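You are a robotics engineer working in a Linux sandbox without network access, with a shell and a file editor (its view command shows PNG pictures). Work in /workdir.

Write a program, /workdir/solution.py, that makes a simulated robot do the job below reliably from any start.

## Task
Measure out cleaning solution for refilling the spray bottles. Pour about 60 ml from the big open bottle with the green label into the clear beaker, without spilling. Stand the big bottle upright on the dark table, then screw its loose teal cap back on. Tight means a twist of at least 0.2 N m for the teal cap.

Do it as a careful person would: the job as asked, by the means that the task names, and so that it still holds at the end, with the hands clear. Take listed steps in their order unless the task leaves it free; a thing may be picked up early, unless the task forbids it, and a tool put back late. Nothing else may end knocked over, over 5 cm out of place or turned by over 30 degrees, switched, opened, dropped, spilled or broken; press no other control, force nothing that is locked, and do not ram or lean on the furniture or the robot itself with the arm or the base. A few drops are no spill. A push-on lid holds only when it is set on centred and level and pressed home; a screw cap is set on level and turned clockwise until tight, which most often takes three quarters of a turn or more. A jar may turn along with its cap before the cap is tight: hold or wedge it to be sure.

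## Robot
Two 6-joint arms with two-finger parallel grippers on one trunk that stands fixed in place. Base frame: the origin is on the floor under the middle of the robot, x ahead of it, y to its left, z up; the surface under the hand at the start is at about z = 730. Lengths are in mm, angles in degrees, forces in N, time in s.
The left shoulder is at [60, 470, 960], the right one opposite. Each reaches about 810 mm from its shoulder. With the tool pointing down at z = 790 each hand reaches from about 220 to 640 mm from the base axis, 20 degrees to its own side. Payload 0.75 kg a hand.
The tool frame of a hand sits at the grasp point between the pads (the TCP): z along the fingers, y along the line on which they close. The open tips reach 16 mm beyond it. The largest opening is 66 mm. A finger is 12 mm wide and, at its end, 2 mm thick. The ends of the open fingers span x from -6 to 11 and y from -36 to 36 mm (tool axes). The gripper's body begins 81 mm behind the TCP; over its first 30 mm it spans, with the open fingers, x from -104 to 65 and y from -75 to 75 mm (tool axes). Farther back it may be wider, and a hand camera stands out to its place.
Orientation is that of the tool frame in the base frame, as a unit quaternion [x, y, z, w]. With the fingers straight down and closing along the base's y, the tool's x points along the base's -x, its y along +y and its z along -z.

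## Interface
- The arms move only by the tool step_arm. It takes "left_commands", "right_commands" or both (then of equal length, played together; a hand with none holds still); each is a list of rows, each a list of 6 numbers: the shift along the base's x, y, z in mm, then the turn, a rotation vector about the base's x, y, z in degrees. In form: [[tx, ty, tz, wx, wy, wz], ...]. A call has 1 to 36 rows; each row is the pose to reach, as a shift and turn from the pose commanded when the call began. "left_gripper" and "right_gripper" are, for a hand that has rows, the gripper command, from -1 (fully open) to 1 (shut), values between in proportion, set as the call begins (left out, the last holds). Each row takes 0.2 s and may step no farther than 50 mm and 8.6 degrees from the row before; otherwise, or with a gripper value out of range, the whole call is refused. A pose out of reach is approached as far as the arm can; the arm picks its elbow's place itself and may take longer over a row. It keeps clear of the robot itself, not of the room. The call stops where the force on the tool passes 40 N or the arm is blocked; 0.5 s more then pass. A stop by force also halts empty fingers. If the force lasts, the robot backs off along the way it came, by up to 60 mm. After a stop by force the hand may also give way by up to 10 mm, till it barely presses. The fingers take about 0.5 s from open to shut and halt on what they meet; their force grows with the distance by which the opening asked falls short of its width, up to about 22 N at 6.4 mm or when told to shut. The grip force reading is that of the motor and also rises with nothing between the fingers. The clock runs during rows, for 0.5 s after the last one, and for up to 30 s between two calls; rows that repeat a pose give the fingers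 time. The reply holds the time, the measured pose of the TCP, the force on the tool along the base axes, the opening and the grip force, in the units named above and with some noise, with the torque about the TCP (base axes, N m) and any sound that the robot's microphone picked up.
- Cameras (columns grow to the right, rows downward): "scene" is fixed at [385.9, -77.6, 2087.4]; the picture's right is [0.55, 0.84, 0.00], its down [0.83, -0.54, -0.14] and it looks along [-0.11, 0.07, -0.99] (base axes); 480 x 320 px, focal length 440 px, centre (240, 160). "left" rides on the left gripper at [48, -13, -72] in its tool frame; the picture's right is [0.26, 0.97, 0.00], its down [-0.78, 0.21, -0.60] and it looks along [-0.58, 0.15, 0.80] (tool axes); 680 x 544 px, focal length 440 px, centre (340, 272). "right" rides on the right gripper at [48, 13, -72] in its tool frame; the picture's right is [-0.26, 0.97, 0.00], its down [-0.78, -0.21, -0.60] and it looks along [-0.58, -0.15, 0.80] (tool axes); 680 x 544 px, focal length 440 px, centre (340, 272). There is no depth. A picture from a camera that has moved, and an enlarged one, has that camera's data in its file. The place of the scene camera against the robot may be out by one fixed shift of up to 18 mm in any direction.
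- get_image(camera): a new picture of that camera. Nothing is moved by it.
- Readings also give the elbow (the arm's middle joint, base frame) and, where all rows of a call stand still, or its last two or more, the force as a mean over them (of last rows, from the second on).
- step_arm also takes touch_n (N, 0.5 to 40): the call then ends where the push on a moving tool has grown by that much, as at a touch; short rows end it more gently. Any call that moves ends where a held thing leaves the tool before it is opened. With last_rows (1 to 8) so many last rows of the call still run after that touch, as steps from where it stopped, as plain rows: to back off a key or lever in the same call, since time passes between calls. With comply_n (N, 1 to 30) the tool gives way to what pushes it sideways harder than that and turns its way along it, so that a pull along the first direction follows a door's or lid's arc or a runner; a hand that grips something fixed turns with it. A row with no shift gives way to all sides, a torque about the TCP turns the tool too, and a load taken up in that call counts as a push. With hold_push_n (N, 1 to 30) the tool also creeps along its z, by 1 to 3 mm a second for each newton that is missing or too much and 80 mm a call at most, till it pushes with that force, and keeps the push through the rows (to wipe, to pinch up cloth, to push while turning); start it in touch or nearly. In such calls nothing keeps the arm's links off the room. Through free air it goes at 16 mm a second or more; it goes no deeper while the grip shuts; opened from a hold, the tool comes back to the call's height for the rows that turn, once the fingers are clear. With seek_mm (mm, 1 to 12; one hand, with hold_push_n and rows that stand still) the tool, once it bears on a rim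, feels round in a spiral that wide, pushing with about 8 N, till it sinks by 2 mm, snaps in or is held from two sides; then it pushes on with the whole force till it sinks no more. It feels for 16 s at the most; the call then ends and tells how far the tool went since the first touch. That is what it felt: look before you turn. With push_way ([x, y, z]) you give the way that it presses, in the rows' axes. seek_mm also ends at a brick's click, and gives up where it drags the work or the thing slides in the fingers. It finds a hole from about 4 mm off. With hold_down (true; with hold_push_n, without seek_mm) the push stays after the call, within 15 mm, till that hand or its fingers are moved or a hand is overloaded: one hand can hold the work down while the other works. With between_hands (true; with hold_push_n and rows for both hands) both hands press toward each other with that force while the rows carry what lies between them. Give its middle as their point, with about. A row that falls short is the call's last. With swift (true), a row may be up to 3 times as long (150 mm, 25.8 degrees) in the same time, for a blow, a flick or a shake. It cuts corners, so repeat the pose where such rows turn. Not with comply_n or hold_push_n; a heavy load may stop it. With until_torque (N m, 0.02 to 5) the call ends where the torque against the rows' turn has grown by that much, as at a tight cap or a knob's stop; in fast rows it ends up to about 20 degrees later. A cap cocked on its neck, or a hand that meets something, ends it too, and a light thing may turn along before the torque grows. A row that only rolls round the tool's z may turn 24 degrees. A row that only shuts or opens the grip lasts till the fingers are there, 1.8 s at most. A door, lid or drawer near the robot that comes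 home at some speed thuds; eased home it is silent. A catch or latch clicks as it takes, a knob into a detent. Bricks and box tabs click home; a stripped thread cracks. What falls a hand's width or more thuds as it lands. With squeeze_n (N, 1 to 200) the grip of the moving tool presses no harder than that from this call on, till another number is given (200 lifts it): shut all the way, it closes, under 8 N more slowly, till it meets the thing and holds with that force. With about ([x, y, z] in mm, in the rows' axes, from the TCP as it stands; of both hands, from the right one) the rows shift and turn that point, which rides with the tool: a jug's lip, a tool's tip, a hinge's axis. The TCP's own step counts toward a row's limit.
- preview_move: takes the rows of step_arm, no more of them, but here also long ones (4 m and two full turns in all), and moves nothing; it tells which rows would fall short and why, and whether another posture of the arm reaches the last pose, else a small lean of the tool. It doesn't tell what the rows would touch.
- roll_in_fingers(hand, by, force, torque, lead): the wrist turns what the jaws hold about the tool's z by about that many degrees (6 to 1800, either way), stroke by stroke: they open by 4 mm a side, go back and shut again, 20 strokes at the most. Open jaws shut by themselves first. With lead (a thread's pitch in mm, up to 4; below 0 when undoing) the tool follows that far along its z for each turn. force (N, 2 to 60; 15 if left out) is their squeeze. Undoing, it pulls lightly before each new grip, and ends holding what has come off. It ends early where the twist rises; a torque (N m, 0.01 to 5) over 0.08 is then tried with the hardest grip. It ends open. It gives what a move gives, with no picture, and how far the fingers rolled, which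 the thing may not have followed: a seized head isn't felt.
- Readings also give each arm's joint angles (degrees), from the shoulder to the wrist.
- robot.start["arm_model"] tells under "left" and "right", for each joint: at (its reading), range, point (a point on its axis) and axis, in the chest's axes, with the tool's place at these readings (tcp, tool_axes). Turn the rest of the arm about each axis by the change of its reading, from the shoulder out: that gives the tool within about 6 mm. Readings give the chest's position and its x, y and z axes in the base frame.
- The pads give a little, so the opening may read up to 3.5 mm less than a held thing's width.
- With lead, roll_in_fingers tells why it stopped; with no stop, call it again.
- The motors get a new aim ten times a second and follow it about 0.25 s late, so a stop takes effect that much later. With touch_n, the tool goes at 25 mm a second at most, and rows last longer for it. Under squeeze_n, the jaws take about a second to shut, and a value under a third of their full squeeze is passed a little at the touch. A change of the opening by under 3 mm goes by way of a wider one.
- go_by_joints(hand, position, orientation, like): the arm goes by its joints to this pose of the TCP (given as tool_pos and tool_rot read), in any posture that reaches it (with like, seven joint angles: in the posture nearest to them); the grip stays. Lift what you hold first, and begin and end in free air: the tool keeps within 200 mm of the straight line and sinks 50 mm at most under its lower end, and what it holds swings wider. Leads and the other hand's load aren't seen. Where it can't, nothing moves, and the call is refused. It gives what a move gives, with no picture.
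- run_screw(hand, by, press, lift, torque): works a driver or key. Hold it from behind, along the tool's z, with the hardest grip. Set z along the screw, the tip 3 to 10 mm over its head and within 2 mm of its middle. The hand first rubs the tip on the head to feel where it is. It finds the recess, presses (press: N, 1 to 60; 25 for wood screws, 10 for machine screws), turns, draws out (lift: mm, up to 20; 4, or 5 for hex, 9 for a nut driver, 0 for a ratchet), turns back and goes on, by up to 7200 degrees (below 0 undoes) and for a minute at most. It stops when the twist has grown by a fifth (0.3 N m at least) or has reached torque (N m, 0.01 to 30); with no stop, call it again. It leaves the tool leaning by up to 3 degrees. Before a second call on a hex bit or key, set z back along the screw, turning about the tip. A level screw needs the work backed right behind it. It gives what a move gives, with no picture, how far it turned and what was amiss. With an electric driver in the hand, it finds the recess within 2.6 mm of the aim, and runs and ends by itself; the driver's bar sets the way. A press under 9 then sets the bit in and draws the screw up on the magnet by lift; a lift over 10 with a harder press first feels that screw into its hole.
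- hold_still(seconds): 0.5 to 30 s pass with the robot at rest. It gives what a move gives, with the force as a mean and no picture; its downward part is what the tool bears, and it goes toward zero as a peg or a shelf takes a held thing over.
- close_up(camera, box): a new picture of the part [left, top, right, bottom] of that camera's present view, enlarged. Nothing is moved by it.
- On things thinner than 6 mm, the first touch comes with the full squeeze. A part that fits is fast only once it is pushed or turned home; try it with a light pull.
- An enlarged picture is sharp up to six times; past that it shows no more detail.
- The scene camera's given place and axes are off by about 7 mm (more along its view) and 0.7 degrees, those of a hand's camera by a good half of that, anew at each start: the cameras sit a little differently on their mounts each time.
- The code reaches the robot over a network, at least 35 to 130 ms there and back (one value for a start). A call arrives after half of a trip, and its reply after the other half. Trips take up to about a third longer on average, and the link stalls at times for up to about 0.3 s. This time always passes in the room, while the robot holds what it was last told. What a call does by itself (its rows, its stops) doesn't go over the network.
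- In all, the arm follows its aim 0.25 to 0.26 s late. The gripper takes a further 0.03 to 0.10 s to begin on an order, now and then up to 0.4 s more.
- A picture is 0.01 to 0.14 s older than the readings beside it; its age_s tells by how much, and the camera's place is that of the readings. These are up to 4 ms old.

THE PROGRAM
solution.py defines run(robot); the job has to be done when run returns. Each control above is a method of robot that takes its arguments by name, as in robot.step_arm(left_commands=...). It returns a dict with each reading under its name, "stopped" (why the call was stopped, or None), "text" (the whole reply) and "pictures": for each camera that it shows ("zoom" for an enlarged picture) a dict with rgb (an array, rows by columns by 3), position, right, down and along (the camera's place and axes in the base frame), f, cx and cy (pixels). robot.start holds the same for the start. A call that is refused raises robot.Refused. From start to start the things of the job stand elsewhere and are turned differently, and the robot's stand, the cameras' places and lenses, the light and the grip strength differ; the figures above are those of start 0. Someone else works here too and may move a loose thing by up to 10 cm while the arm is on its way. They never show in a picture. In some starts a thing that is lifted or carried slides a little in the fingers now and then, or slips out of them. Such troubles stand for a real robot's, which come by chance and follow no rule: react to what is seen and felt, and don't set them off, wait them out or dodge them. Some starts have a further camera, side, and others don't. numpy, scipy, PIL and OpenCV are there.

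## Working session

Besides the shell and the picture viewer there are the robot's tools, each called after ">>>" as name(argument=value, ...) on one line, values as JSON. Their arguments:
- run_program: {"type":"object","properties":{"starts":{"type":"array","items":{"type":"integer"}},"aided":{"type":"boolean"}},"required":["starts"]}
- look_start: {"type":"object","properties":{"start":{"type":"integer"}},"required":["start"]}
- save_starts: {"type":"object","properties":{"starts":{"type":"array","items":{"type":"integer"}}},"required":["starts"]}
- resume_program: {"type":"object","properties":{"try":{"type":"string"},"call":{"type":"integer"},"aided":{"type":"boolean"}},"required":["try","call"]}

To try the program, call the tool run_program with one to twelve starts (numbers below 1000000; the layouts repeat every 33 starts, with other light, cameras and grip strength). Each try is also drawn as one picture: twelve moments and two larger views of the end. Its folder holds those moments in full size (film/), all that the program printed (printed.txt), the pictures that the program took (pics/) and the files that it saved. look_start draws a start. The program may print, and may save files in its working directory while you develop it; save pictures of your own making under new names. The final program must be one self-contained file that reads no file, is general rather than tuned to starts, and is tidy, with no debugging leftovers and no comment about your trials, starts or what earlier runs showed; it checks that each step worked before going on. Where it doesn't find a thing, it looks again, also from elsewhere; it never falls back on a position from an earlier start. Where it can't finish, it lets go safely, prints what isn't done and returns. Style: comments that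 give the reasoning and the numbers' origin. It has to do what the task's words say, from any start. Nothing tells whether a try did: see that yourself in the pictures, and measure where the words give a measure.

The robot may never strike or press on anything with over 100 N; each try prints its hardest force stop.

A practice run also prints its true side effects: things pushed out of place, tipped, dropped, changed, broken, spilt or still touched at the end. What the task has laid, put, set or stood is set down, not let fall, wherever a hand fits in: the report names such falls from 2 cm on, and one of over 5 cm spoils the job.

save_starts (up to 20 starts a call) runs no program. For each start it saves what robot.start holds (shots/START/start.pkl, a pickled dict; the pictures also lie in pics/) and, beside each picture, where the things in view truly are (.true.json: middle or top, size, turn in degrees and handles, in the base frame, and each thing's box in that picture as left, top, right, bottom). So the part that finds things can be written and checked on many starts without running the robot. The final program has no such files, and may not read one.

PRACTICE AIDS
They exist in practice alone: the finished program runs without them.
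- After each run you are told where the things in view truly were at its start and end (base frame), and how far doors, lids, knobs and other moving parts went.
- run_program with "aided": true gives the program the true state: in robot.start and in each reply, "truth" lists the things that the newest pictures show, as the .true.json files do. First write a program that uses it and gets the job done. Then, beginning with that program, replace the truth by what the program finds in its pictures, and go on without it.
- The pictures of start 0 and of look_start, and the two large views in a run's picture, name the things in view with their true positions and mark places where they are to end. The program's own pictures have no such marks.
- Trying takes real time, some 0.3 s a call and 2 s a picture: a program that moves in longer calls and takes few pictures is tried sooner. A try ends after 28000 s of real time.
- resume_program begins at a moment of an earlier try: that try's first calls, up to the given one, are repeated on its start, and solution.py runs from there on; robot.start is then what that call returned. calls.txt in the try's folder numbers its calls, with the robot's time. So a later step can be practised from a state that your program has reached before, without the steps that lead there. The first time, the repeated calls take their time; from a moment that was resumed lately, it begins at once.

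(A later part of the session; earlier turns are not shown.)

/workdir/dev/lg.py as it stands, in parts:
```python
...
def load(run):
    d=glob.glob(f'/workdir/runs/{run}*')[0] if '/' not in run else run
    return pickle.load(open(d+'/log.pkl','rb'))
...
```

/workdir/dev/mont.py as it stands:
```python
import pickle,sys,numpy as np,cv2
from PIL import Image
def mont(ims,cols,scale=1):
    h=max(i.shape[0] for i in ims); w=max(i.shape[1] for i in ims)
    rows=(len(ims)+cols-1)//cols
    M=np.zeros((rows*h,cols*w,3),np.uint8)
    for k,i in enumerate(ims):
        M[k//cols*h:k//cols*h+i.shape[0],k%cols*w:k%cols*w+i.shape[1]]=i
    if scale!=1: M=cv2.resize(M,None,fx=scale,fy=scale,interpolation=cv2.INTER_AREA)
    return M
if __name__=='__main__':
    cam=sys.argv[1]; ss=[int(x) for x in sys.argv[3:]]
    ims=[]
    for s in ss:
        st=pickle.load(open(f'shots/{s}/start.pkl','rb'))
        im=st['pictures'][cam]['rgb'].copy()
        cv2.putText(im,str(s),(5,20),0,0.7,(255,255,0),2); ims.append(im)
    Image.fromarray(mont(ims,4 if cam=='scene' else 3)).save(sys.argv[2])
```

```bash
cd /workdir && cat src/30_calibration.py src/40_survey.py src/50_finding.py src/55_outline.py
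```

```text
# ---------------------------------------------------------------- edges

def log_colours(view, sigma=0.8):
    """Logarithms make contrast independent of light and exposure; 8 damps the grain in the dark."""
    return blur(np.log(view.rgb.astype(np.float32) + 8), sigma)


def line_points(view, first, last, count):
    """Pixels along a straight edge in space, and their normals."""
    pixels = view.project(first + (last - first) * np.linspace(0.1, 0.9, count)[:, None])
    along = unit(pixels[-1] - pixels[0])
    return pixels, np.tile([-along[1], along[0]], (count, 1))


def steps_across(image, pixels, normals, reach, spacing=0.5):
    """The offsets, and at each the image's step over 2 px along the normals."""
    offsets = np.arange(-reach, reach + 0.01, spacing)
    places = pixels[:, None] + offsets[:, None] * normals[:, None]
    return offsets, sample(image, places + normals[:, None]) - sample(image, places - normals[:, None])


# ---------------------------------------------------------------- the fingers in their own camera

TIP_Z = 16.0               # given: the tips reach this far beyond the TCP
TIP_X = 3.1                # their middle lies this far to the camera's side of it (measured)


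def finger_edges(width):
    """The straight edges that outline the fingers in the hand's camera (tool frame), as
    triangulated from pictures at three openings: the tip, the inner side and the back."""
    edges = []
    for side in (-1, 1):
        tip = np.array([TIP_X, side * width / 2, TIP_Z])
        edges += [(tip + [4.9, 0, 0], tip - [4.9, 0, 0]),
                  (tip - [4.9, 0, 0], tip + [-19.5, side * 4.1, -40]),
                  (tip + [4.9, side * 2.6, 0], tip + [11.9, side * 18.1, -35])]
    return edges


def finger_mask(arm, picture, width, margin=7):
    """Where the fingers hide the picture."""
    view = View(picture, arm.camera_place, arm.camera_axes)
    mask = np.zeros(view.rgb.shape[:2], np.uint8)
    edges = finger_edges(width)
    for tip, inner, back in (edges[:3], edges[3:]):
        corners = [view.project(np.array(edge)) for edge in (inner, back)]
        outline = [pixel for first, last in corners for pixel in (first, first + 10 * (last - first))]
        cv2.fillConvexPoly(mask, cv2.convexHull(np.int32(outline + [view.project(tip[0])])), 1)
    return cv2.distanceTransform(1 - mask, cv2.DIST_L2, 3) < margin * view.f / 440


def find_finger_edges(arm, pictures, width):
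    """Pixels on each finger edge. The fingers stay put while the background changes, so their
    edges add up over the pictures."""
    image = blur(np.mean([np.log(p["rgb"].astype(np.float32).mean(2) + 8) for p in pictures], 0), 1.0)
    edges = finger_edges(width)

    def outline(place):
        view = View(pictures[0], place, arm.camera_axes)
        pixels, normals = map(np.concatenate, zip(*[line_points(view, *edge, 12) for edge in edges]))
        middles = view.project([[0, -width / 2 - 8, -5], [0, width / 2 + 8, -5]]).repeat(36, 0)
        return pixels, normals * np.sign(((pixels - middles) * normals).sum(1))[:, None], view.inside(pixels, 4)

    place = arm.camera_place
    for reach, spacing in ((12, 1.5), (1.5, 0.5)):     # the mount is off by about 4 mm
        smooth = blur(image, 1.5 * spacing)
        shifts = np.mgrid[(slice(-reach, reach + 0.01, spacing),) * 3].reshape(3, -1).T
        pixels, normals, seen = outline(place)
        # Over so few millimetres the pixels move in proportion.
        motion = np.stack([outline(place + axis)[0] - outline(place - axis)[0] for axis in np.eye(3)]) / 2
        places = (pixels + np.einsum("sa,apc->spc", shifts, motion))[:, seen]
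        steps = sample(smooth, places + 2 * normals[seen]) - sample(smooth, places - 2 * normals[seen])
        place = place + shifts[np.clip(steps, 0, 0.4).sum(1).argmax()]
    pixels, normals, seen = outline(place)
    offsets, steps = steps_across(image, pixels, normals, 4, 0.2)
    found = pixels + offsets[steps.argmax(1)][:, None] * normals
    good = seen & (steps.max(1) > 0.05)
    return [(edge, found[k * 12:k * 12 + 12][good[k * 12:k * 12 + 12]]) for k, edge in enumerate(edges)]


# ---------------------------------------------------------------- the table seen from above

PLAN_CORNER = np.array([130.0, -700.0])    # the plan covers what the arms can reach of the table
PLAN_MM = 1.5                              # a pixel's size; its rows run along x, its columns along y
PLAN_SHAPE = (560, 940)


def plan_pixels(points):
    return (np.asarray(points, float)[..., 1::-1] - PLAN_CORNER[::-1]) / PLAN_MM


def plan_points(pixels, z=TABLE_Z):
    flat = PLAN_CORNER + np.asarray(pixels, float)[..., ::-1] * PLAN_MM
    return np.concatenate([flat, np.full_like(flat[..., :1], z)], -1)


def to_plan(view, image, z=TABLE_Z):
    """The image laid on the level plane at height z, and where the view shows that plane."""
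    camera = np.array([[view.f, 0, view.centre[0]], [0, view.f, view.centre[1]], [0, 0, 1]])
    origin = np.append(PLAN_CORNER, z) - view.position
    mapping = camera @ view.axes @ np.column_stack([[0, PLAN_MM, 0], [PLAN_MM, 0, 0], origin])
    flags = cv2.INTER_LINEAR | cv2.WARP_INVERSE_MAP
    plan = cv2.warpPerspective(image, mapping, PLAN_SHAPE[::-1], flags=flags, borderMode=cv2.BORDER_REPLICATE)
    usable = (view.steep & ~view.hidden).astype(np.float32)
    return plan, cv2.warpPerspective(usable, mapping, PLAN_SHAPE[::-1], flags=flags) > 0.99


def masked_blur(image, mask, sigma):
    mask = mask.astype(np.float32)
    return blur(image * mask, sigma) / (blur(mask, sigma) + 1e-6)


def marbling(view):
    """The table's pattern of 3 to 15 mm at even contrast, and where it shows. Contrast over 5 %
    comes from things or glare, which differ from view to view."""
    grey, seen = to_plan(view, blur(view.rgb.astype(np.float32).sum(2), 0.6))
    grey = np.log(grey + 10)
    pattern = masked_blur(grey, seen, 1.0) - masked_blur(grey, seen, 4.0)
    contrast = np.sqrt(masked_blur(pattern ** 2, seen, 5.0))
    seen &= contrast < 0.05
    return (np.clip(pattern / (contrast + 0.002), -2.5, 2.5) * seen).astype(np.float32), seen


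def match_marbling(view, table, reach_mm, half=16):
    """Pairs of a pixel in the view and the pixel of the table's plan that shows the same spot."""
    pattern, seen = marbling(view)
    reach = int(reach_mm / PLAN_MM)
    padded = np.pad(table, reach)
    pairs = []
    for row in range(half, PLAN_SHAPE[0] - half, half):
        for column in range(half, PLAN_SHAPE[1] - half, half):
            patch = np.s_[row - half:row + half + 1, column - half:column + half + 1]
            if seen[patch].mean() < 0.8 or np.count_nonzero(table[patch]) < 2 * half ** 2:
                continue
            window = padded[row - half:row + half + 2 * reach + 1, column - half:column + half + 2 * reach + 1]
            likeness = cv2.matchTemplate(window, pattern[patch], cv2.TM_CCORR) / (pattern[patch] ** 2).sum()
            j, i = np.unravel_index(likeness.argmax(), likeness.shape)
            if likeness[j, i] > 0.35 and 0 < min(i, j) and max(i, j) < 2 * reach:
                fine = [(a - c) / (2 * (a - 2 * b + c) - 1e-9)        # the top of a parabola
                        for a, b, c in (likeness[j, i - 1:i + 2], likeness[j - 1:j + 2, i])]
                pairs.append([column, row, column + i - reach + fine[0], row + j - reach + fine[1]])
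    pairs = np.array(pairs).reshape(-1, 4)
    if len(pairs) >= 12:
        _, agree = cv2.findHomography(pairs[:, :2], pairs[:, 2:], cv2.RANSAC, 1.5)
        if agree is not None and agree.sum() >= 12:
            pairs = pairs[agree.ravel() > 0]
            return view.project(plan_points(pairs[:, :2])), pairs[:, 2:]
    return np.zeros((0, 2)), np.zeros((0, 2))


def calibrate(body, tiles, shots):
    """Find the errors of the joints' readings and of the three cameras' places.

    The readings are off by up to 6 degrees, mostly as a fixed offset in each joint. The hands'
    cameras see the same marbling as the scene camera (tiles), so the offsets are those that make
    all views (shots: arm, readings, picture) agree; the fingers tie each camera to its tool."""
    scene = body.scene
    patterns = [marbling(body.scene_view(tile)) for tile in tiles]
    table = (sum(p for p, _ in patterns) / np.maximum(sum(s.astype(int) for _, s in patterns), 1)).astype(np.float32)
    arms = list(body.arms.values())
    mounts = [(arm.camera_place, arm.camera_axes) for arm in arms]
    fingers = [find_finger_edges(arm, [s[2] for s in shots if s[0] is arm], arm.read("width")) for arm in arms]
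    # The stated sizes of the errors (mm, degrees): scene camera; each arm's joints, camera and base.
    spread = np.array([15] * 3 + [0.7] * 3 + ([1.5, 1, 1, 3, 3, 3] + [4] * 3 + [0.4] * 3 + [1.5] * 3) * 2)

    def apply(errors):
        body.scene = View(scene.picture, scene.position + errors[:3], scene.axes @ turn(errors[3:6]))
        for arm, (place, axes), own in zip(arms, mounts, errors[6:].reshape(2, 15)):
            arm.offsets[JOINTS], arm.base_shift = own[:6], own[12:]
            arm.camera_place, arm.camera_axes = place + own[6:9], axes @ turn(own[9:12])

    def misfit(errors, matches):
        apply(errors)
        parts = [errors / spread]
        for (arm, angles, picture), (pixels, scene_pixels) in zip(shots, matches):
            # One picture's matches share its small unmodelled error, so many count for little more than few.
            weight = min(1.0, 5 / np.sqrt(len(pixels) + 1))
            spots = body.scene.on_plane(scene_pixels, TABLE_Z)
            parts.append(weight * (arm.view(picture, angles).project(spots) - pixels).ravel())
        for arm, edges in zip(arms, fingers):
            view = View(body.robot.start["pictures"][arm.hand], arm.camera_place, arm.camera_axes)
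            for edge, pixels in edges:
                ends, normals = line_points(view, *edge, 2)
                parts.append((pixels - ends[0]) @ normals[0])
        return np.concatenate(parts)

    errors = np.zeros(len(spread))
    for reach in (66, 12):         # at first 6 degrees and the scene camera's shift may add up
        fitted, matches = body.scene, []
        for arm, angles, picture in shots:
            view = arm.view(picture, angles)
            # The table's plan was drawn with the scene camera as given: shift the view into that frame.
            middle = fitted.on_plane(fitted.centre, TABLE_Z)
            view = View(picture, scene.on_plane(scene.centre, TABLE_Z) + (view.position - middle), view.axes)
            view.hidden = finger_mask(arm, picture, arm.read("width"))
            pixels, spots = match_marbling(view, table, reach)
            matches.append((pixels, scene.project(plan_points(spots))))
        errors = least_squares(misfit, errors, args=(matches,), loss="soft_l1", x_scale=spread, max_nfev=30).x
        apply(errors)
    for arm in arms:
        misses = [np.median(np.linalg.norm(
            arm.view(picture, angles).project(body.scene.on_plane(spots, TABLE_Z)) - pixels, axis=1))
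            for (own, angles, picture), (pixels, spots) in zip(shots, matches) if own is arm and len(pixels)]
        if np.count_nonzero(np.array(misses) < 2) < 3:       # a good fit leaves about half a pixel
            apply(np.zeros(len(spread)))
            raise Failure("the %s hand's views don't agree with the scene camera's" % arm.hand)
    return errors, matches, misfit(errors, matches)


# ---------------------------------------------------------------- looking over the table

# x, y, z, yaw and pitch of the left tool (the right one's are mirrored). Together they show every
# spot in reach from three sides or more, and move all joints. The tips stay 200 mm over the table.
LOOKOUTS = [(380, 380, 1000, 35, 100), (380, 330, 1080, -20, 95), (330, 300, 1050, -90, 105),
            (470, 250, 990, -80, 95), (380, 130, 1010, -10, 92), (420, 200, 1020, -150, 100),
            (400, 120, 950, -40, 80), (330, 120, 950, -110, 115), (400, 420, 1000, 10, 80)]


def park(arm):
    """Fingers down in front of the shoulder, where the arm hides little and is in no one's way."""
    arm.jump(np.array([300, arm.shoulder[1], 1100]), tool_axes(0, 90), OVERHAND)


def scene_tiles(body):
    """The scene camera's whole view in nine close-ups, three times as sharp."""
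    height, width = body.scene.rgb.shape[:2]
    return [body.close_up("scene", np.array([i, j, i + 1, j + 1]) * ([width / 3, height / 3] * 2))
            for i in range(3) for j in range(3)]


def tour(arm, lookouts):
    """Shots (arm, readings, picture) from the lookouts."""
    side, shots = np.sign(arm.shoulder[1]), []
    for x, y, z, yaw, pitch in lookouts:
        pose = np.array([x, side * y, z]), tool_axes(side * yaw, pitch)
        if arm.solve(*pose, OVERHAND) is not None:
            arm.jump(*pose, OVERHAND)
            arm.call("hold_still", seconds=0.5)
            picture = arm.look().picture
            shots.append((arm, arm.angles(picture), picture))
    park(arm)
    return shots


def shot_view(arm, angles, picture):
    view = arm.view(picture, angles)
    view.hidden = finger_mask(arm, picture, arm.read("width"))
    return view
# ---------------------------------------------------------------- finding the things

PLAN_GRID = plan_points(np.mgrid[:PLAN_SHAPE[0], :PLAN_SHAPE[1]][::-1].transpose(1, 2, 0))
IN_REACH = (PLAN_GRID[..., 0] > PLATE_X) & (np.hypot(PLAN_GRID[..., 0], PLAN_GRID[..., 1]) < 790) & (abs(PLAN_GRID[..., 1]) < 530)


def teal(colours):
    """The cap has 1.5 to 4 times as much green as red, the table 0.85 times."""
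    red, green, blue = np.moveaxis(colours, -1, 0)
    return (green > red + 0.2) & (blue > red + 0.1) & (blue < green + 0.1)


def greenness(colours):
    """0.1 on the table and on clear or white things, 0.4 on the solution, more on the label. A warm
    or cold cast leaves it alone."""
    return 2 * colours[..., 1] - colours[..., 0] - colours[..., 2]


class Survey:
    """What a set of views shows. Glare, shadows and what stands in front differ from view to view,
    so a thing is where all views, laid on the plane at its height, agree."""

    def __init__(self, views):
        self.views, self.colours, self.tables = [], [], []
        for view in views:
            colours = log_colours(view)
            plan, seen = to_plan(view, colours)
            # The table is brown, dark, and most of what is in reach.
            brown = plan[seen & IN_REACH & (plan[..., 0] > plan[..., 2] + 0.2) & (plan[..., 1] < np.log(150))]
            if len(brown) > 2000:
                self.views.append(view)
                self.colours.append(colours)
                self.tables.append(np.median(brown, 0))

    def vote(self, masks, height):
        """For each spot at this height: in how many views the mask is set, and how many show it."""
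        votes, count = np.zeros(PLAN_SHAPE, np.float32), np.zeros(PLAN_SHAPE, np.float32)
        for view, mask in zip(self.views, masks):
            plan, seen = to_plan(view, mask.astype(np.float32), TABLE_Z + height)
            votes += plan * seen
            count += seen
        return votes, count

    def share(self, masks, height):
        """The share of the views in which the mask is set; one view alone can't make it more than half."""
        votes, count = self.vote(masks, height)
        return votes / np.maximum(count, 2)

    def blob(self, masks, heights, radius, allowed):
        """The place that the masks fill out to this radius and not far beyond, with a score up to 1."""
        share = np.min([self.share(masks, height) for height in heights], 0)
        full = (share > 0.7).astype(np.float32)
        beyond = (2.5 ** 2 * disc_mean(full, 2.5 * radius) - 1.7 ** 2 * disc_mean(full, 1.7 * radius)) / (2.5 ** 2 - 1.7 ** 2)
        return peak(disc_mean(share, radius) - 3 * beyond, allowed)

    def bottle(self, allowed):
        masks = [greenness(colours - table) > 0.17 for colours, table in zip(self.colours, self.tables)]
        return self.blob(masks, (15, 65), 29, allowed)

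    def cap(self, allowed):
        return self.blob([teal(colours) for colours in self.colours], (4, 14), 11, allowed)

    def beaker(self, allowed):
        """Clear as it is, it shows as two rings: its rim and its foot."""
        score = 0
        for radius, height in BEAKER.parts[0]:
            field, count = np.zeros(PLAN_SHAPE, np.complex64), np.zeros(PLAN_SHAPE, np.float32)
            for view, colours in zip(self.views, self.colours):
                plan, seen = to_plan(view, colours.mean(2), TABLE_Z + height)
                slope = cv2.Sobel(plan, -1, 1, 0) + 1j * cv2.Sobel(plan, -1, 0, 1)
                # Squaring makes dark-to-light and light-to-dark edges alike; the marbling stays under 0.3.
                field += seen * slope ** 2 / (np.abs(slope) ** 2 + 0.3 ** 2)
                count += seen
            field /= np.maximum(count, 2)
            rows, columns = np.mgrid[-28:29, -28:29]
            ring = np.exp(-(np.hypot(rows, columns) - radius / PLAN_MM) ** 2 / 2)
            ring = ring * np.exp(2j * np.arctan2(rows, columns)) / ring.sum()
            score = score + np.sqrt(np.maximum(
                cv2.filter2D(field.real, -1, ring.real) + cv2.filter2D(field.imag, -1, ring.imag), 0)) / 2
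        return peak(score ** 2, allowed)

    def ground(self):
        """Plans of the table, of what lies or stands on it, and of what stands tall."""
        others, things = [], []
        for colours, table in zip(self.colours, self.tables):
            change = colours - table
            light = change.mean(2)
            others.append((light > 0.3) | (np.abs(change - light[..., None]).max(2) > 0.13))
            # Glare is light too, but has no sharp edges.
            sharp = np.hypot(cv2.Sobel(colours, -1, 1, 0), cv2.Sobel(colours, -1, 0, 1)).max(2) > 0.5
            things.append(cv2.morphologyEx((others[-1] & widen(sharp, 4)).view(np.uint8), cv2.MORPH_CLOSE, disc(5)))
        votes, count = self.vote(others, 0)
        bare = ((votes < 0.4 * count) & (count >= 2) & (PLAN_GRID[..., 0] > PLATE_X)).view(np.uint8)
        _, labels, sizes, _ = cv2.connectedComponentsWithStats(cv2.morphologyEx(bare, cv2.MORPH_OPEN, disc(10)))
        table = np.zeros(PLAN_SHAPE, np.uint8)
        if len(sizes) > 1:
            largest = (labels == 1 + sizes[1:, cv2.CC_STAT_AREA].argmax()).view(np.uint8)
            cv2.fillConvexPoly(table, cv2.convexHull(cv2.findNonZero(largest)), 1)
        table = ~widen(table == 0, 5)
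        # A clear bottle shows little of its wall, but its foot and, straight over that, its head.
        feet, heads = (disc_mean(self.share(things, height), 6) > 0.68 for height in (2, 88))
        tall = widen(heads & widen(feet & table, 3), 8)
        return table, tall | (disc_mean(votes / np.maximum(count, 2), 6) > 0.6), tall


def disc(radius):
    return cv2.getStructuringElement(cv2.MORPH_ELLIPSE, (2 * int(radius) + 1,) * 2)


def widen(mask, pixels):
    return cv2.dilate(mask.view(np.uint8), disc(pixels)) > 0


def disc_mean(plan, radius):
    kernel = disc(radius / PLAN_MM).astype(np.float32)
    return cv2.filter2D(plan, -1, kernel / kernel.sum())


def peak(score, allowed):
    score = np.where(allowed, score, -1)
    row, column = np.unravel_index(score.argmax(), score.shape)
    return plan_points([column, row]), float(score[row, column])


def near(place, radius):
    return np.linalg.norm(PLAN_GRID[..., :2] - place[:2], axis=-1) < radius


# ---------------------------------------------------------------- fitting outlines

def edge_field(view, shape):
    """Each pixel's edge as a vector of twice its angle, so that dark-to-light and light-to-dark count
    alike, and of length up to 1, so that a faint edge of glass counts nearly as much as a shadow's."""
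    image = log_colours(view, 1.0)
    if shape is CAP:               # its colour tells it from its shadow and from the fingers
        image = np.clip(image[..., 1:2] - image[..., :1], 0, 0.5)
    slope = np.atleast_3d(cv2.Sobel(image, -1, 1, 0) + 1j * cv2.Sobel(image, -1, 0, 1)) / 8
    power = (np.abs(slope) ** 2).sum(2)
    grain = 0.05 ** 2 if shape is CAP else max(6 * np.median(power), 0.015 ** 2)
    field = (slope ** 2).sum(2) / (power + grain) * ~view.hidden
    return np.dstack([field.real, field.imag]).astype(np.float32)


def fit_outline(views, shape, foot, reach, axes=np.eye(3)):
    """Shift the shape, by up to reach (three lengths along its axes), till its outline lies on edges
    in all views. Returns its foot, and the share of its outline that edges bear out."""
    fields = [edge_field(view, shape) for view in views]
    reach = np.array(reach, float)
    while True:
        spacing = reach.max() / 6
        shifts = np.stack(np.meshgrid(*[spacing * np.arange(-n, n + 1) for n in np.ceil(reach / spacing - 0.01)]), -1)
        shifts = shifts.reshape(-1, 3) @ axes.T
        score, count, last = np.zeros(len(shifts)), 0, spacing < 0.25
        for view, field in zip(views, fields):
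            points, normals = shape.outline(view, foot, axes)
            seen = view.shows(view.project(points), 2)
            if seen.any():
                points, (across, down) = points[seen], normals[seen].T
                size = view.f / np.median((points - view.position) @ view.axes[2])      # pixels a millimetre
                edges = sample(blur(field, np.clip(0.5 * spacing * size, 0.7, 12)), view.project(points + shifts[:, None]))
                score += edges[..., 0] @ (across ** 2 - down ** 2) + edges[..., 1] @ (2 * across * down)
                count += len(points)
        foot = foot + shifts[score.argmax()]
        if last:
            return foot, score.max() / max(count, 30)
        reach = np.minimum(reach, 2 * spacing)


def tab_bearing(view, foot):
    """The line from the flip lid's hinge to its tab: there the cap's outline bulges, by 1 and 2 mm."""
    points, normals = CAP.outline(view, foot, np.eye(3))
    size = view.f / np.linalg.norm(foot - view.position)
    normals *= np.sign(((view.project(points) - view.project(points.mean(0))) * normals).sum(1))[:, None]
    pixels = view.project(points)[:, None] + size * np.linspace(-1, 3, 17)[:, None] * normals[:, None]
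    colours = log_colours(view)
    tint = np.clip(sample(colours[..., 1] - colours[..., 0], pixels), 0, 0.3)
    bearings = np.arctan2(*(points - foot)[:, 1::-1].T)
    bulge = tint.sum(1)[view.shows(pixels).all(1)]
    return np.degrees(np.angle((bulge - bulge.mean()) @ np.exp(2j * bearings[view.shows(pixels).all(1)]))) / 2
```

```bash
cd /workdir && python3 - <<'E'
import sys; sys.path.insert(0,'dev')
from lg import *
L=load('022_start22')
for i,(n,k,o) in enumerate(L[130:150],130):
    print(i,n,{a:(b if not isinstance(b,list) or len(str(b))<40 else len(b)) for a,b in k.items()},o.get('time_s'),sorted(o.keys())[:30] if i in(133,134,135) else '')
for i,(n,k,o) in enumerate(L):
    if n=='close_up': print(o['text']); print({a:b for a,b in o['pictures']['zoom'].items() if a!='rgb'}); print(o.keys()); break
for i,(n,k,o) in enumerate(L):
    if n=='get_image': print(o['text']); print(o.keys()); break
E
sed -n 130,225p runs/023_start100/calls.txt | cut -c1-150
```

```text
130 step_arm {'left_commands': 1} 172.5 
131 close_up {'camera': 'right', 'box': [296, 144, 471, 284]} None 
132 step_arm {'left_commands': 1} 174.4 
133 close_up {'camera': 'right', 'box': [296, 143, 471, 284]} None ['3.86 times; it has an f, cx and cy of its own', 'pictures', 'stopped', 'text', 'truth']
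134 step_arm {'left_commands': 1} 176.2 ['chest axes', 'chest position', "left joints allow a turn about the tool's z of", 'left_elbow', 'left_gripper_force', 'left_joint angles', 'left_tool_pos', 'left_tool_rot', 'left_torque', 'left_width', 'left_wrist_force', 'pictures', 'right_elbow', 'right_gripper_force', 'right_joint angles', 'right_tool_pos', 'right_tool_rot', 'right_torque', 'right_width', 'right_wrist_force', 'stopped', 'text', 'time_s', 'truth']
135 close_up {'camera': 'right', 'box': [296, 143, 471, 284]} None ['3.86 times; it has an f, cx and cy of its own', 'pictures', 'stopped', 'text', 'truth']
136 step_arm {'left_commands': 1} 177.9 
137 close_up {'camera': 'right', 'box': [295, 143, 471, 284]} None 
138 step_arm {'left_commands': 1} 179.7 
139 close_up {'camera': 'right', 'box': [295, 143, 471, 284]} None 
140 step_arm {'left_commands': 1} 182.0 
141 close_up {'camera': 'right', 'box': [295, 143, 471, 284]} None 
142 step_arm {'left_commands': 1} 184.2 
143 close_up {'camera': 'right', 'box': [295, 143, 471, 284]} None 
144 step_arm {'left_commands': 3} 186.3 
145 hold_still {'seconds': 2} 188.9 
146 close_up {'camera': 'right', 'box': [295, 143, 471, 283]} None 
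147 close_up {'camera': 'right', 'box': [295, 143, 471, 283]} None 
148 close_up {'camera': 'right', 'box': [295, 143, 471, 283]} None 
149 step_arm {'left_commands': 15} 196.6 
2.99 times; it has an f, cx and cy of its own
{'position': array([ 362.9,   35.9, 1712.2]), 'right': array([-0.94,  0.33,  0.  ]), 'down': array([ 0.33,  0.93, -0.14]), 'along': array([-0.05, -0.13, -0.99]), 'f': 1286.6, 'cx': 717.8, 'cy': 478.5, 'age_s': 0.046}
dict_keys(['stopped', 'text', '2.99 times; it has an f, cx and cy of its own', 'truth', 'pictures'])
taken
dict_keys(['stopped', 'text', 'taken', 'truth', 'pictures'])
130 139.4 s step_arm
131 139.5 s close_up
132 140.3 s step_arm
133 140.3 s close_up
134 141.1 s step_arm
135 141.2 s close_up
136 142.0 s step_arm
137 142.0 s close_up
138 142.8 s step_arm
139 142.9 s close_up
140 143.7 s step_arm
141 143.7 s close_up
142 143.8 s close_up
143 143.9 s close_up
144 144.0 s close_up
145 144.1 s close_up
146 144.2 s close_up
147 144.3 s close_up
148 144.4 s close_up
149 144.5 s close_up
150 144.6 s close_up
151 144.7 s close_up
152 144.9 s close_up
153 145.0 s close_up
154 145.2 s close_up
155 145.2 s close_up
156 145.3 s close_up
157 145.4 s close_up
158 145.6 s close_up
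159 145.7 s close_up
160 145.7 s close_up
161 145.8 s close_up
162 145.9 s close_up
163 146.0 s close_up
164 146.1 s close_up
165 146.2 s close_up
166 146.3 s close_up
167 146.4 s close_up
168 146.5 s close_up
169 146.6 s close_up
170 146.7 s close_up
171 148.0 s step_arm
172 150.6 s hold_still
173 150.6 s close_up
174 151.1 s close_up
175 151.1 s close_up
176 151.2 s close_up
177 153.2 s step_arm
178 153.4 s close_up
179 153.9 s close_up
180 154.8 s step_arm
181 154.8 s close_up
182 154.9 s close_up
183 155.0 s close_up
184 155.1 s close_up
185 155.2 s close_up
186 155.3 s close_up
187 155.4 s close_up
188 155.5 s close_up
189 155.6 s close_up
190 155.7 s close_up
191 155.8 s close_up
192 155.9 s close_up
193 156.0 s close_up
194 156.1 s close_up
195 156.2 s close_up
196 156.3 s close_up
197 156.4 s close_up
198 156.5 s close_up
199 156.6 s close_up
200 156.7 s close_up
201 156.8 s close_up
202 156.8 s close_up
203 156.9 s close_up
204 157.0 s close_up
205 157.1 s close_up
206 157.2 s close_up
207 157.3 s close_up
208 157.4 s close_up
209 157.5 s close_up
210 157.6 s close_up
211 157.7 s close_up
212 157.8 s close_up
213 157.9 s close_up
214 158.0 s close_up
215 158.1 s close_up
216 158.2 s close_up
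217 158.3 s close_up
218 158.4 s close_up
219 158.4 s close_up
220 158.6 s close_up
221 158.6 s close_up
222 158.7 s close_up
223 158.8 s close_up
224 158.9 s close_up
225 159.0 s close_up
```

```bash
cd /workdir && ls runs/023_start100 runs/023_start100/pics | head -30; ls runs/023_start100/pics | sed -n 60,130p | tr '\n' ' '; cat runs/023_start100/pics/$(ls runs/023_start100/pics | grep json | sed -n 70p); echo; cat runs/023_start100/printed.txt | tail -5; sed -n 100,131p runs/023_start100/calls.txt | tr '\n' ';'
```

```text
runs/023_start100:
calls.txt
film
film.png
pics
printed.txt
solution.py

runs/023_start100/pics:
000_left.json
000_left.png
000_right.json
000_right.png
000_scene.json
000_scene.png
003_zoom.json
003_zoom.png
004_zoom.json
004_zoom.png
005_zoom.json
005_zoom.png
006_zoom.json
006_zoom.png
007_zoom.json
007_zoom.png
008_zoom.json
008_zoom.png
009_zoom.json
009_zoom.png
010_zoom.json
075_right.png 078_zoom.json 078_zoom.png 080_zoom.json 080_zoom.png 081_zoom.json 081_zoom.png 082_zoom.json 082_zoom.png 085_zoom.json 085_zoom.png 086_zoom.json 086_zoom.png 087_zoom.json 087_zoom.png 089_left.json 089_left.png 090_zoom.json 090_zoom.png 091_zoom.json 091_zoom.png 093_left.json 093_left.png 094_zoom.json 094_zoom.png 095_zoom.json 095_zoom.png 098_left.json 098_left.png 1000_zoom.json 1000_zoom.png 1001_zoom.json 1001_zoom.png 1002_zoom.json 1002_zoom.png 1003_zoom.json 1003_zoom.png 1004_zoom.json 1004_zoom.png 1005_zoom.json 1005_zoom.png 1006_zoom.json 1006_zoom.png 1007_zoom.json 1007_zoom.png 1008_zoom.json 1008_zoom.png 1009_zoom.json 1009_zoom.png 1010_zoom.json 1010_zoom.png 1011_zoom.json 1011_zoom.png 1012_zoom.json 1012_zoom.png 1014_zoom.json 1014_zoom.png 1015_zoom.json 1015_zoom.png 1016_zoom.json 1016_zoom.png 1017_zoom.json 1017_zoom.png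 1018_zoom.json 1018_zoom.png 1019_zoom.json 1019_zoom.png 1020_zoom.json 1020_zoom.png 1021_zoom.json 1021_zoom.png {"position": [198.7, -151.3, 946.8], "right": [-0.3647, 0.9152, 0.1713], "down": [0.3007, -0.0584, 0.952], "along": [0.8812, 0.3987, -0.2539], "f": 1778.8, "cx": 190.2, "cy": 638.3, "age_s": 0.106}
100 120.9 s go_by_joints;101 120.9 s close_up;102 121.0 s close_up;103 122.8 s step_arm;104 123.8 s step_arm;105 123.9 s close_up;106 124.3 s close_up;107 124.7 s close_up;108 128.5 s step_arm;109 128.6 s close_up;110 128.6 s close_up;111 130.1 s step_arm;112 130.2 s close_up;113 130.3 s close_up;114 131.7 s step_arm;115 133.1 s step_arm;116 133.1 s close_up;117 133.4 s close_up;118 134.3 s step_arm;119 134.3 s close_up;120 135.1 s step_arm;121 135.2 s close_up;122 136.0 s step_arm;123 136.0 s close_up;124 136.8 s step_arm;125 136.9 s close_up;126 137.7 s step_arm;127 137.7 s close_up;128 138.5 s step_arm;129 138.6 s close_up;130 139.4 s step_arm;131 139.5 s close_up;
```

```bash
cd /workdir && cat runs/023_start99/notes.txt | cut -c1-200; cat runs/023_start99/printed.txt; ls runs/023_start108; cat runs/023_start108/printed.txt | tail; tail -3 runs/023_start108/calls.txt
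```

```text
seen bottle 1.0
locate bottle 68 [-0.56 -0.56  0.  ] 0.88
seen cap 1.0
locate cap 69 [-0.56  0.    0.  ] 0.71
seen beaker 1.0
locate beaker 70 [-0.56  0.56  0.  ] 0.77
places [ 376.94 -235.56  730.  ] [ 270.44 -202.    730.  ] [399.44 155.56 730.  ] tab 87.29
move bottle Pinch right [330. -45. 730.]
seen bottle 0.0
seen cap 0.0
seen beaker 1.0
locate beaker 75 [0.15 0.   0.  ] 0.77
locate bottle 77 [ 1.11 -0.22  0.  ] 0.78
locate bottle 79 [-0.09 -0.09  0.  ] 0.75
locate bottle 81 [0.17 0.17 0.  ] 0.74
down [-0.12 -0.59  0.76]
close bottle 20.0
seen cap 0.0
seen beaker 1.0
locate beaker 85 [0. 0. 0.] 0.77
seen cap 0.0
seen beaker 1.0
locate beaker 88 [0. 0. 0.] 0.77
put [1.53 0.39 0.41]
seen bottle 1.0
locate bottle 103 [-1.48 -2.1   0.  ] 0.71
pour right -1 20.7 spot [330. -45. 730.]
seen bottle 1.0
locate bottle 105 [ 0.15 -0.15  0.  ] 0.72
seen cap 0.0
seen beaker 1.0
locate beaker 107 [0. 0. 0.] 0.77
locate bottle 109 [4.44 9.72 1.11] 0.45
seen cap 0.43
locate cap 110 [ 0.15 -0.15  0.  ] 0.6
seen beaker 1.0
locate beaker 111 [0. 0. 0.] 0.77
locate bottle 113 [-1.67 -4.11  1.22] 0.54
seen cap 0.0
seen beaker 1.0
locate beaker 115 [0. 0. 0.] 0.77
locate bottle 117 [0.67 0.67 4.  ] 0.42
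over [0.04 0.17 0.3 ]
down [-1.55  0.49 -0.49]
close bottle 56.9
seen cap 0.0
seen beaker 1.0
locate beaker 122 [0. 0. 0.] 0.77
seen cap 0.0
seen beaker 1.0
locate beaker 125 [0. 0. 0.] 0.77
seen cap 0.94
locate cap 127 [-0.15  0.15  0.  ] 0.7
seen beaker 0.19
seen cap 0.9
locate cap 132 [0. 0. 0.] 0.71
seen beaker 0.17
locate beaker 136 [-0.6   1.99  2.94] 0.75
locate beaker 137 [-0.17  0.33  0.  ] 0.74
mouth 141 [ 7.11  0.56 -7.1 ] 0.51
aim [ 0.23 10.27  6.75]
mouth 144 [-0.23 -0.08 -0.13] 0.49
aim [0.4  1.04 3.23]
locate beaker 147 [ 0.33 -0.33  0.  ] 0.78
pour 148 183.4 69.72 0.0 0.0 0
pour 150 184.6 71.12 0.0 0.0 0
pour 152 185.5 72.21 0.0 0.0 0.0
pour 154 186.4 73.49 0.0 0.0 0.0
pour 156 187.2 74.82 0.0 0.0 0.0
pour 158 188.1 75.86 0.0 0.0 0.0
pour 160 189.0 77.28 0.0 0.0 0.0
pour 162 189.9 78.22 0.0 0.0 0.0
pour 164 190.7 79.48 0.0 0.0 0.0
pour 166 191.6 80.71 0.0 0.0 0.0
pour 168 192.5 81.82 0.0 0.0 0.0
pour 170 193.3 83.14 0.0 0.0 0.0
pour 172 194.2 84.25 20.74 17.68 12.43
pour 173 194.2 84.25 24.14 20.66 14.52
pour 174 194.2 84.25 20.74 20.68 14.53
pour 175 194.2 84.25 24.14 21.51 15.12
pour 176 194.2 84.25 26.18 22.42 15.75
pour 177 194.2 84.25 26.86 23.14 16.26
pour 178 194.2 84.25 27.54 23.75 16.69
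pour 179 194.2 84.25 27.54 24.22 17.02
pour 180 194.2 84.25 27.54 24.58 17.27
pour 181 194.2 84.25 28.22 24.94 17.52
pour 182 194.2 84.25 31.62 25.53 17.94
pour 183 194.2 84.25 32.3 26.09 18.33
pour 184 194.2 84.25 31.62 26.51 18.63
pour 185 194.2 84.25 32.3 26.92 18.92
pour 186 194.2 84.25 32.3 27.27 19.17
pour 187 194.2 84.25 34.34 27.71 19.47
pour 188 194.2 84.25 34.34 28.1 19.74
pour 189 194.2 84.25 34.34 28.44 19.99
pour 190 194.2 84.25 35.71 28.82 20.25
pour 191 194.2 84.25 36.39 29.2 20.52
pour 192 194.2 84.25 36.39 29.54 20.75
pour 193 194.2 84.25 37.07 29.87 20.99
pour 194 194.2 84.25 37.07 30.19 21.21
pour 195 194.2 84.25 38.43 30.53 21.45
pour 196 194.2 84.25 39.79 30.89 21.71
pour 197 194.2 84.25 39.79 31.23 21.95
pour 198 194.2 84.25 35.71 31.4 22.06
pour 199 194.2 84.25 39.79 31.7 22.27
pour 200 194.2 84.25 40.47 32.0 22.48
pour 201 194.2 84.25 40.47 32.28 22.68
pour 202 194.2 84.25 42.51 32.61 22.91
pour 203 194.2 84.25 37.07 32.74 23.01
pour 204 194.2 84.25 39.79 32.96 23.16
pour 205 194.2 84.25 43.87 33.28 23.38
pour 206 194.2 84.25 41.83 33.52 23.55
pour 207 194.2 84.25 39.11 33.67 23.66
pour 208 194.2 84.25 41.83 33.89 23.82
pour 209 194.2 84.25 38.43 34.01 23.9
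pour 210 194.2 84.25 46.59 34.33 24.13
pour 211 194.2 84.25 43.19 34.55 24.28
pour 212 194.2 84.25 38.43 34.65 24.35
pour 213 194.2 84.25 41.15 34.8 24.45
pour 214 194.2 84.25 46.59 35.07 24.65
pour 215 194.2 84.25 47.27 35.35 24.84
pour 216 194.2 84.25 38.43 35.42 24.89
pour 217 194.2 84.25 39.11 35.5 24.94
pour 218 194.2 84.25 42.51 35.65 25.05
pour 219 194.2 84.25 45.91 35.86 25.2
pour 220 194.2 84.25 45.23 36.05 25.33
pour 221 194.2 84.25 46.59 36.26 25.48
pour 222 194.2 84.25 47.27 36.47 25.63
pour 223 194.2 84.25 42.51 36.59 25.71
pour 224 194.2 84.25 50.67 36.86 25.9
pour 225 194.2 84.25 49.31 37.09 26.06
pour 226 194.2 84.25 41.83 37.17 26.12
pour 227 194.2 84.25 47.27 37.35 26.25
pour 228 194.2 84.25 46.59 37.51 26.36
pour 229 194.2 84.25 49.31 37.72 26.5
pour 230 194.2 84.25 46.59 37.86 26.61
pour 231 194.2 84.25 44.55 37.98 26.69
pour 232 194.2 84.25 48.63 38.15 26.81
pour 233 194.2 84.25 49.31 38.33 26.93
pour 234 194.2 84.25 44.55 38.43 27.0
pour 235 194.2 84.25 47.27 38.57 27.1
pour 236 194.2 84.25 49.99 38.74 27.22
pour 237 194.2 84.25 49.31 38.9 27.34
pour 238 194.2 84.25 46.59 39.02 27.42
pour 239 194.2 84.25 45.91 39.12 27.49
pour 240 194.2 84.25 46.59 39.22 27.56
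pour 241 194.2 84.25 47.95 39.35 27.65
pour 242 194.2 84.25 50.67 39.51 27.76
pour 243 194.2 84.25 47.95 39.62 27.84
pour 244 194.2 84.25 48.63 39.75 27.93
pour 245 194.2 84.25 49.99 39.89 28.03
pour 246 194.2 84.25 50.67 40.03 28.13
pour 247 194.2 84.25 49.31 40.15 28.21
pour 248 194.2 84.25 49.99 40.28 28.3
locate beaker 251 [-0.17  0.33  0.  ] 0.73
rest 54.75
locate beaker 256 [0.   0.17 0.  ] 0.72
pour 257 209.1 83.0 54.75 54.75 0
pour 259 211.3 83.18 54.75 54.75 0
pour 261 212.1 84.09 54.75 54.75 0.0
pour 262 212.1 84.09 54.75 54.75 -0.0
pour 263 212.1 84.09 58.83 56.11 1.7
pour 264 212.1 84.09 58.83 56.79 2.55
pour 265 212.1 84.09 58.83 57.2 3.06
pour 266 212.1 84.09 59.51 57.58 3.54
locate beaker 269 [ 0.   -0.17 -0.17] 0.73
rest 56.11
seen cap 1.0
locate cap 277 [0. 0. 0.] 0.72
seen beaker 0.08
FAILURE 279 the right arm was stopped: stopped in row 4 (right hand): the force on the tool passed its limit at 40 N (the readings are from after the stop); the commanded pose is now the measured one
FAILURE 282 go_by_joints was refused: it found no way there; nothing moved
FAILURE 285 go_by_joints was refused: it found no way there; nothing moved
FAILURE 288 go_by_joints was refused: it found no way there; nothing moved
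FAILURE 291 go_by_joints was refused: it found no way there; nothing moved
Attempt 1: the right arm was stopped: stopped in row 4 (right hand): the force on the tool passed its limit at 40 N (the readings are from after the stop); the commanded pose is now the measured one
While clearing the hands: there is no free way for the bottle
While clearing the hands: there is no free way for the bottle
While clearing the hands: there is no free way for the bottle
While clearing the hands: there is no free way for the bottle
Attempt 2: go_by_joints was refused: it found no way there; nothing moved
While clearing the hands: step_arm was refused: row 2 steps farther than a row can; nothing moved
While clearing the hands: step_arm was refused: row 2 steps farther than a row can; nothing moved
While clearing the hands: step_arm was refused: row 2 steps farther than a row can; nothing moved
While clearing the hands: step_arm was refused: row 2 steps farther than a row can; nothing moved
Attempt 3: go_by_joints was refused: it found no way there; nothing moved
While clearing the hands: step_arm was refused: row 2 steps farther than a row can; nothing moved
While clearing the hands: step_arm was refused: row 2 steps farther than a row can; nothing moved
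While clearing the hands: step_arm was refused: row 2 steps farther than a row can; nothing moved
While clearing the hands: step_arm was refused: row 2 steps farther than a row can; nothing moved
Attempt 4: go_by_joints was refused: it found no way there; nothing moved
While clearing the hands: step_arm was refused: row 2 steps farther than a row can; nothing moved
While clearing the hands: step_arm was refused: row 2 steps farther than a row can; nothing moved
While clearing the hands: step_arm was refused: row 2 steps farther than a row can; nothing moved
While clearing the hands: step_arm was refused: row 2 steps farther than a row can; nothing moved
Attempt 5: go_by_joints was refused: it found no way there; nothing moved
While clearing the hands: step_arm was refused: row 2 steps farther than a row can; nothing moved
While clearing the hands: step_arm was refused: row 2 steps farther than a row can; nothing moved
While clearing the hands: step_arm was refused: row 2 steps farther than a row can; nothing moved
While clearing the hands: step_arm was refused: row 2 steps farther than a row can; nothing moved
Not done: the cap isn't screwed on tight.
END t 272.1 calls 294
pics
printed.txt
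solution.py
Attempt 1: the bottle's mouth doesn't get over the beakertail: cannot open 'runs/023_start108/calls.txt' for reading: No such file or directory
```

```bash
cd /workdir && ls runs/023_start108/pics | grep png | sort -n | tr '\n' ' ' | cut -c1-1800; ls runs/023_start108/pics | wc -l; ls -la --time-style=full-iso runs/023_start108/ runs/023_start100 runs/023_start101 runs/023_start99; cat dev/m.py
```

```text
000_left.png 000_right.png 000_scene.png 003_zoom.png 004_zoom.png 005_zoom.png 006_zoom.png 007_zoom.png 008_zoom.png 009_zoom.png 010_zoom.png 011_zoom.png 015_left.png 018_left.png 022_left.png 025_left.png 029_left.png 032_left.png 036_left.png 039_left.png 043_left.png 047_right.png 051_right.png 054_right.png 058_right.png 061_right.png 065_right.png 068_right.png 072_right.png 075_right.png 078_zoom.png 080_zoom.png 081_zoom.png 082_zoom.png 085_zoom.png 086_zoom.png 087_zoom.png 089_right.png 090_zoom.png 091_zoom.png 093_right.png 094_zoom.png 095_zoom.png 098_right.png 102_zoom.png 103_zoom.png 106_zoom.png 107_zoom.png 109_zoom.png 110_zoom.png 115_zoom.png 116_zoom.png 119_zoom.png 120_zoom.png 121_zoom.png 124_zoom.png 125_zoom.png 127_zoom.png 128_zoom.png 130_zoom.png 131_zoom.png 133_zoom.png 134_zoom.png 141_zoom.png 143_zoom.png 145_zoom.png 146_zoom.png 165_zoom.png 168_zoom.png 169_zoom.png 170_zoom.png 171_zoom.png 172_zoom.png 173_zoom.png 174_zoom.png 175_zoom.png 176_zoom.png 179_left.png 183_left.png 186_left.png 189_left.png 192_left.png 196_left.png 199_left.png 202_left.png 205_left.png 210_right.png 213_right.png 216_right.png 219_right.png 223_right.png 226_right.png 229_right.png 232_right.png 236_right.png 238_zoom.png 239_zoom.png 240_zoom.png 241_zoom.png 244_zoom.png 245_zoom.png 246_zoom.png 248_right.png 249_zoom.png 250_zoom.png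 252_right.png 253_zoom.png 254_zoom.png 256_right.png 265_zoom.png 266_zoom.png 268_zoom.png 269_zoom.png 271_zoom.png 272_zoom.png 276_zoom.png 277_zoom.png 280_zoom.png 281_zoom.png 282_zoom.png 285_zoom.png 286_zoom.png 288_zoom.png 289_zoom.png 291_zoom.png 292_zoom.png 295_zoom.png 296_zoom.png 298_zoom.png 300_zoom.png 302_zoom.png 304_zoom.png 306_zoom.png 308_zoom.png 310_zoom.png 312_zoom.png 314_zo
7068
runs/023_start100:
total 1392
drwxr-xr-x  4 agent agent    4096 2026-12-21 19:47:50.499869973 +0000 .
drwxr-xr-x 40 agent agent    4096 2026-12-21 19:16:30.173599682 +0000 ..
-rw-r--r--  1 agent agent   27416 1970-01-01 00:00:00.000000000 +0000 calls.txt
drwxr-xr-x  2 agent agent    4096 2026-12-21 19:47:46.067869709 +0000 film
-rw-r--r--  1 agent agent 1206389 1970-01-01 00:00:00.000000000 +0000 film.png
drwxr-xr-x  2 agent agent   81920 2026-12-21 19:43:47.593547441 +0000 pics
-rw-r--r--  1 agent agent       0 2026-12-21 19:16:29.928926094 +0000 printed.txt
-rw-r--r--  1 agent agent   89068 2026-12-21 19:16:29.461889221 +0000 solution.py

runs/023_start101:
total 1332
drwxr-xr-x  4 agent agent    4096 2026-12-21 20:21:53.031991387 +0000 .
drwxr-xr-x 40 agent agent    4096 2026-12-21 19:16:30.173599682 +0000 ..
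-rw-r--r--  1 agent agent   41442 1970-01-01 00:00:00.000000000 +0000 calls.txt
drwxr-xr-x  2 agent agent    4096 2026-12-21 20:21:51.563991299 +0000 film
-rw-r--r--  1 agent agent 1077284 1970-01-01 00:00:00.000000000 +0000 film.png
drwxr-xr-x  2 agent agent  131072 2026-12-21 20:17:40.611405534 +0000 pics
-rw-r--r--  1 agent agent       0 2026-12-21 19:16:30.234849101 +0000 printed.txt
-rw-r--r--  1 agent agent   89068 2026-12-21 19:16:29.744297839 +0000 solution.py

runs/023_start108/:
total 568
drwxr-xr-x  4 agent agent   4096 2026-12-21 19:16:30.105599678 +0000 .
drwxr-xr-x 40 agent agent   4096 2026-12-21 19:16:30.173599682 +0000 ..
drwxr-xr-x  2 agent agent 212992 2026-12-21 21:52:14.964313682 +0000 .link
drwxr-xr-x  2 agent agent 258048 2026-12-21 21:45:34.044289851 +0000 pics
-rw-r--r--  1 agent agent     58 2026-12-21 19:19:53.089611744 +0000 printed.txt
-rw-r--r--  1 agent agent  89068 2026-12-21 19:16:29.565276439 +0000 solution.py

runs/023_start99:
total 175288
drwxr-xr-x  4 agent agent      4096 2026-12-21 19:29:25.205645752 +0000 .
drwxr-xr-x 40 agent agent      4096 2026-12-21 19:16:30.173599682 +0000 ..
-rw-r--r--  1 agent agent      6165 1970-01-01 00:00:00.000000000 +0000 calls.txt
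drwxr-xr-x  2 agent agent      4096 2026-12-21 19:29:24.845645730 +0000 film
-rw-r--r--  1 agent agent   1139994 1970-01-01 00:00:00.000000000 +0000 film.png
-rw-r--r--  1 agent agent   5844652 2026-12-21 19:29:07.429644695 +0000 keep.pkl
-rw-r--r--  1 agent agent 172371482 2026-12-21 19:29:07.409644694 +0000 log.pkl
-rw-r--r--  1 agent agent      6153 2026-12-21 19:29:02.914067600 +0000 notes.txt
drwxr-xr-x  2 agent agent     12288 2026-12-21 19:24:04.321626677 +0000 pics
-rw-r--r--  1 agent agent      2375 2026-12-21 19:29:02.921644427 +0000 printed.txt
-rw-r--r--  1 agent agent     89068 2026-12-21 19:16:30.183499803 +0000 solution.py
import sys,numpy as np,cv2
from PIL import Image
from mont import mont
# usage: m.py out cols scale files...
ims=[]
for f in sys.argv[4:]:
    im=np.array(Image.open(f).convert('RGB')); cv2.putText(im,f.split('/')[-1][:-4],(5,20),0,0.6,(255,255,0),2); ims.append(im)
Image.fromarray(mont(ims,int(sys.argv[2]),float(sys.argv[3]))).save(sys.argv[1])
```

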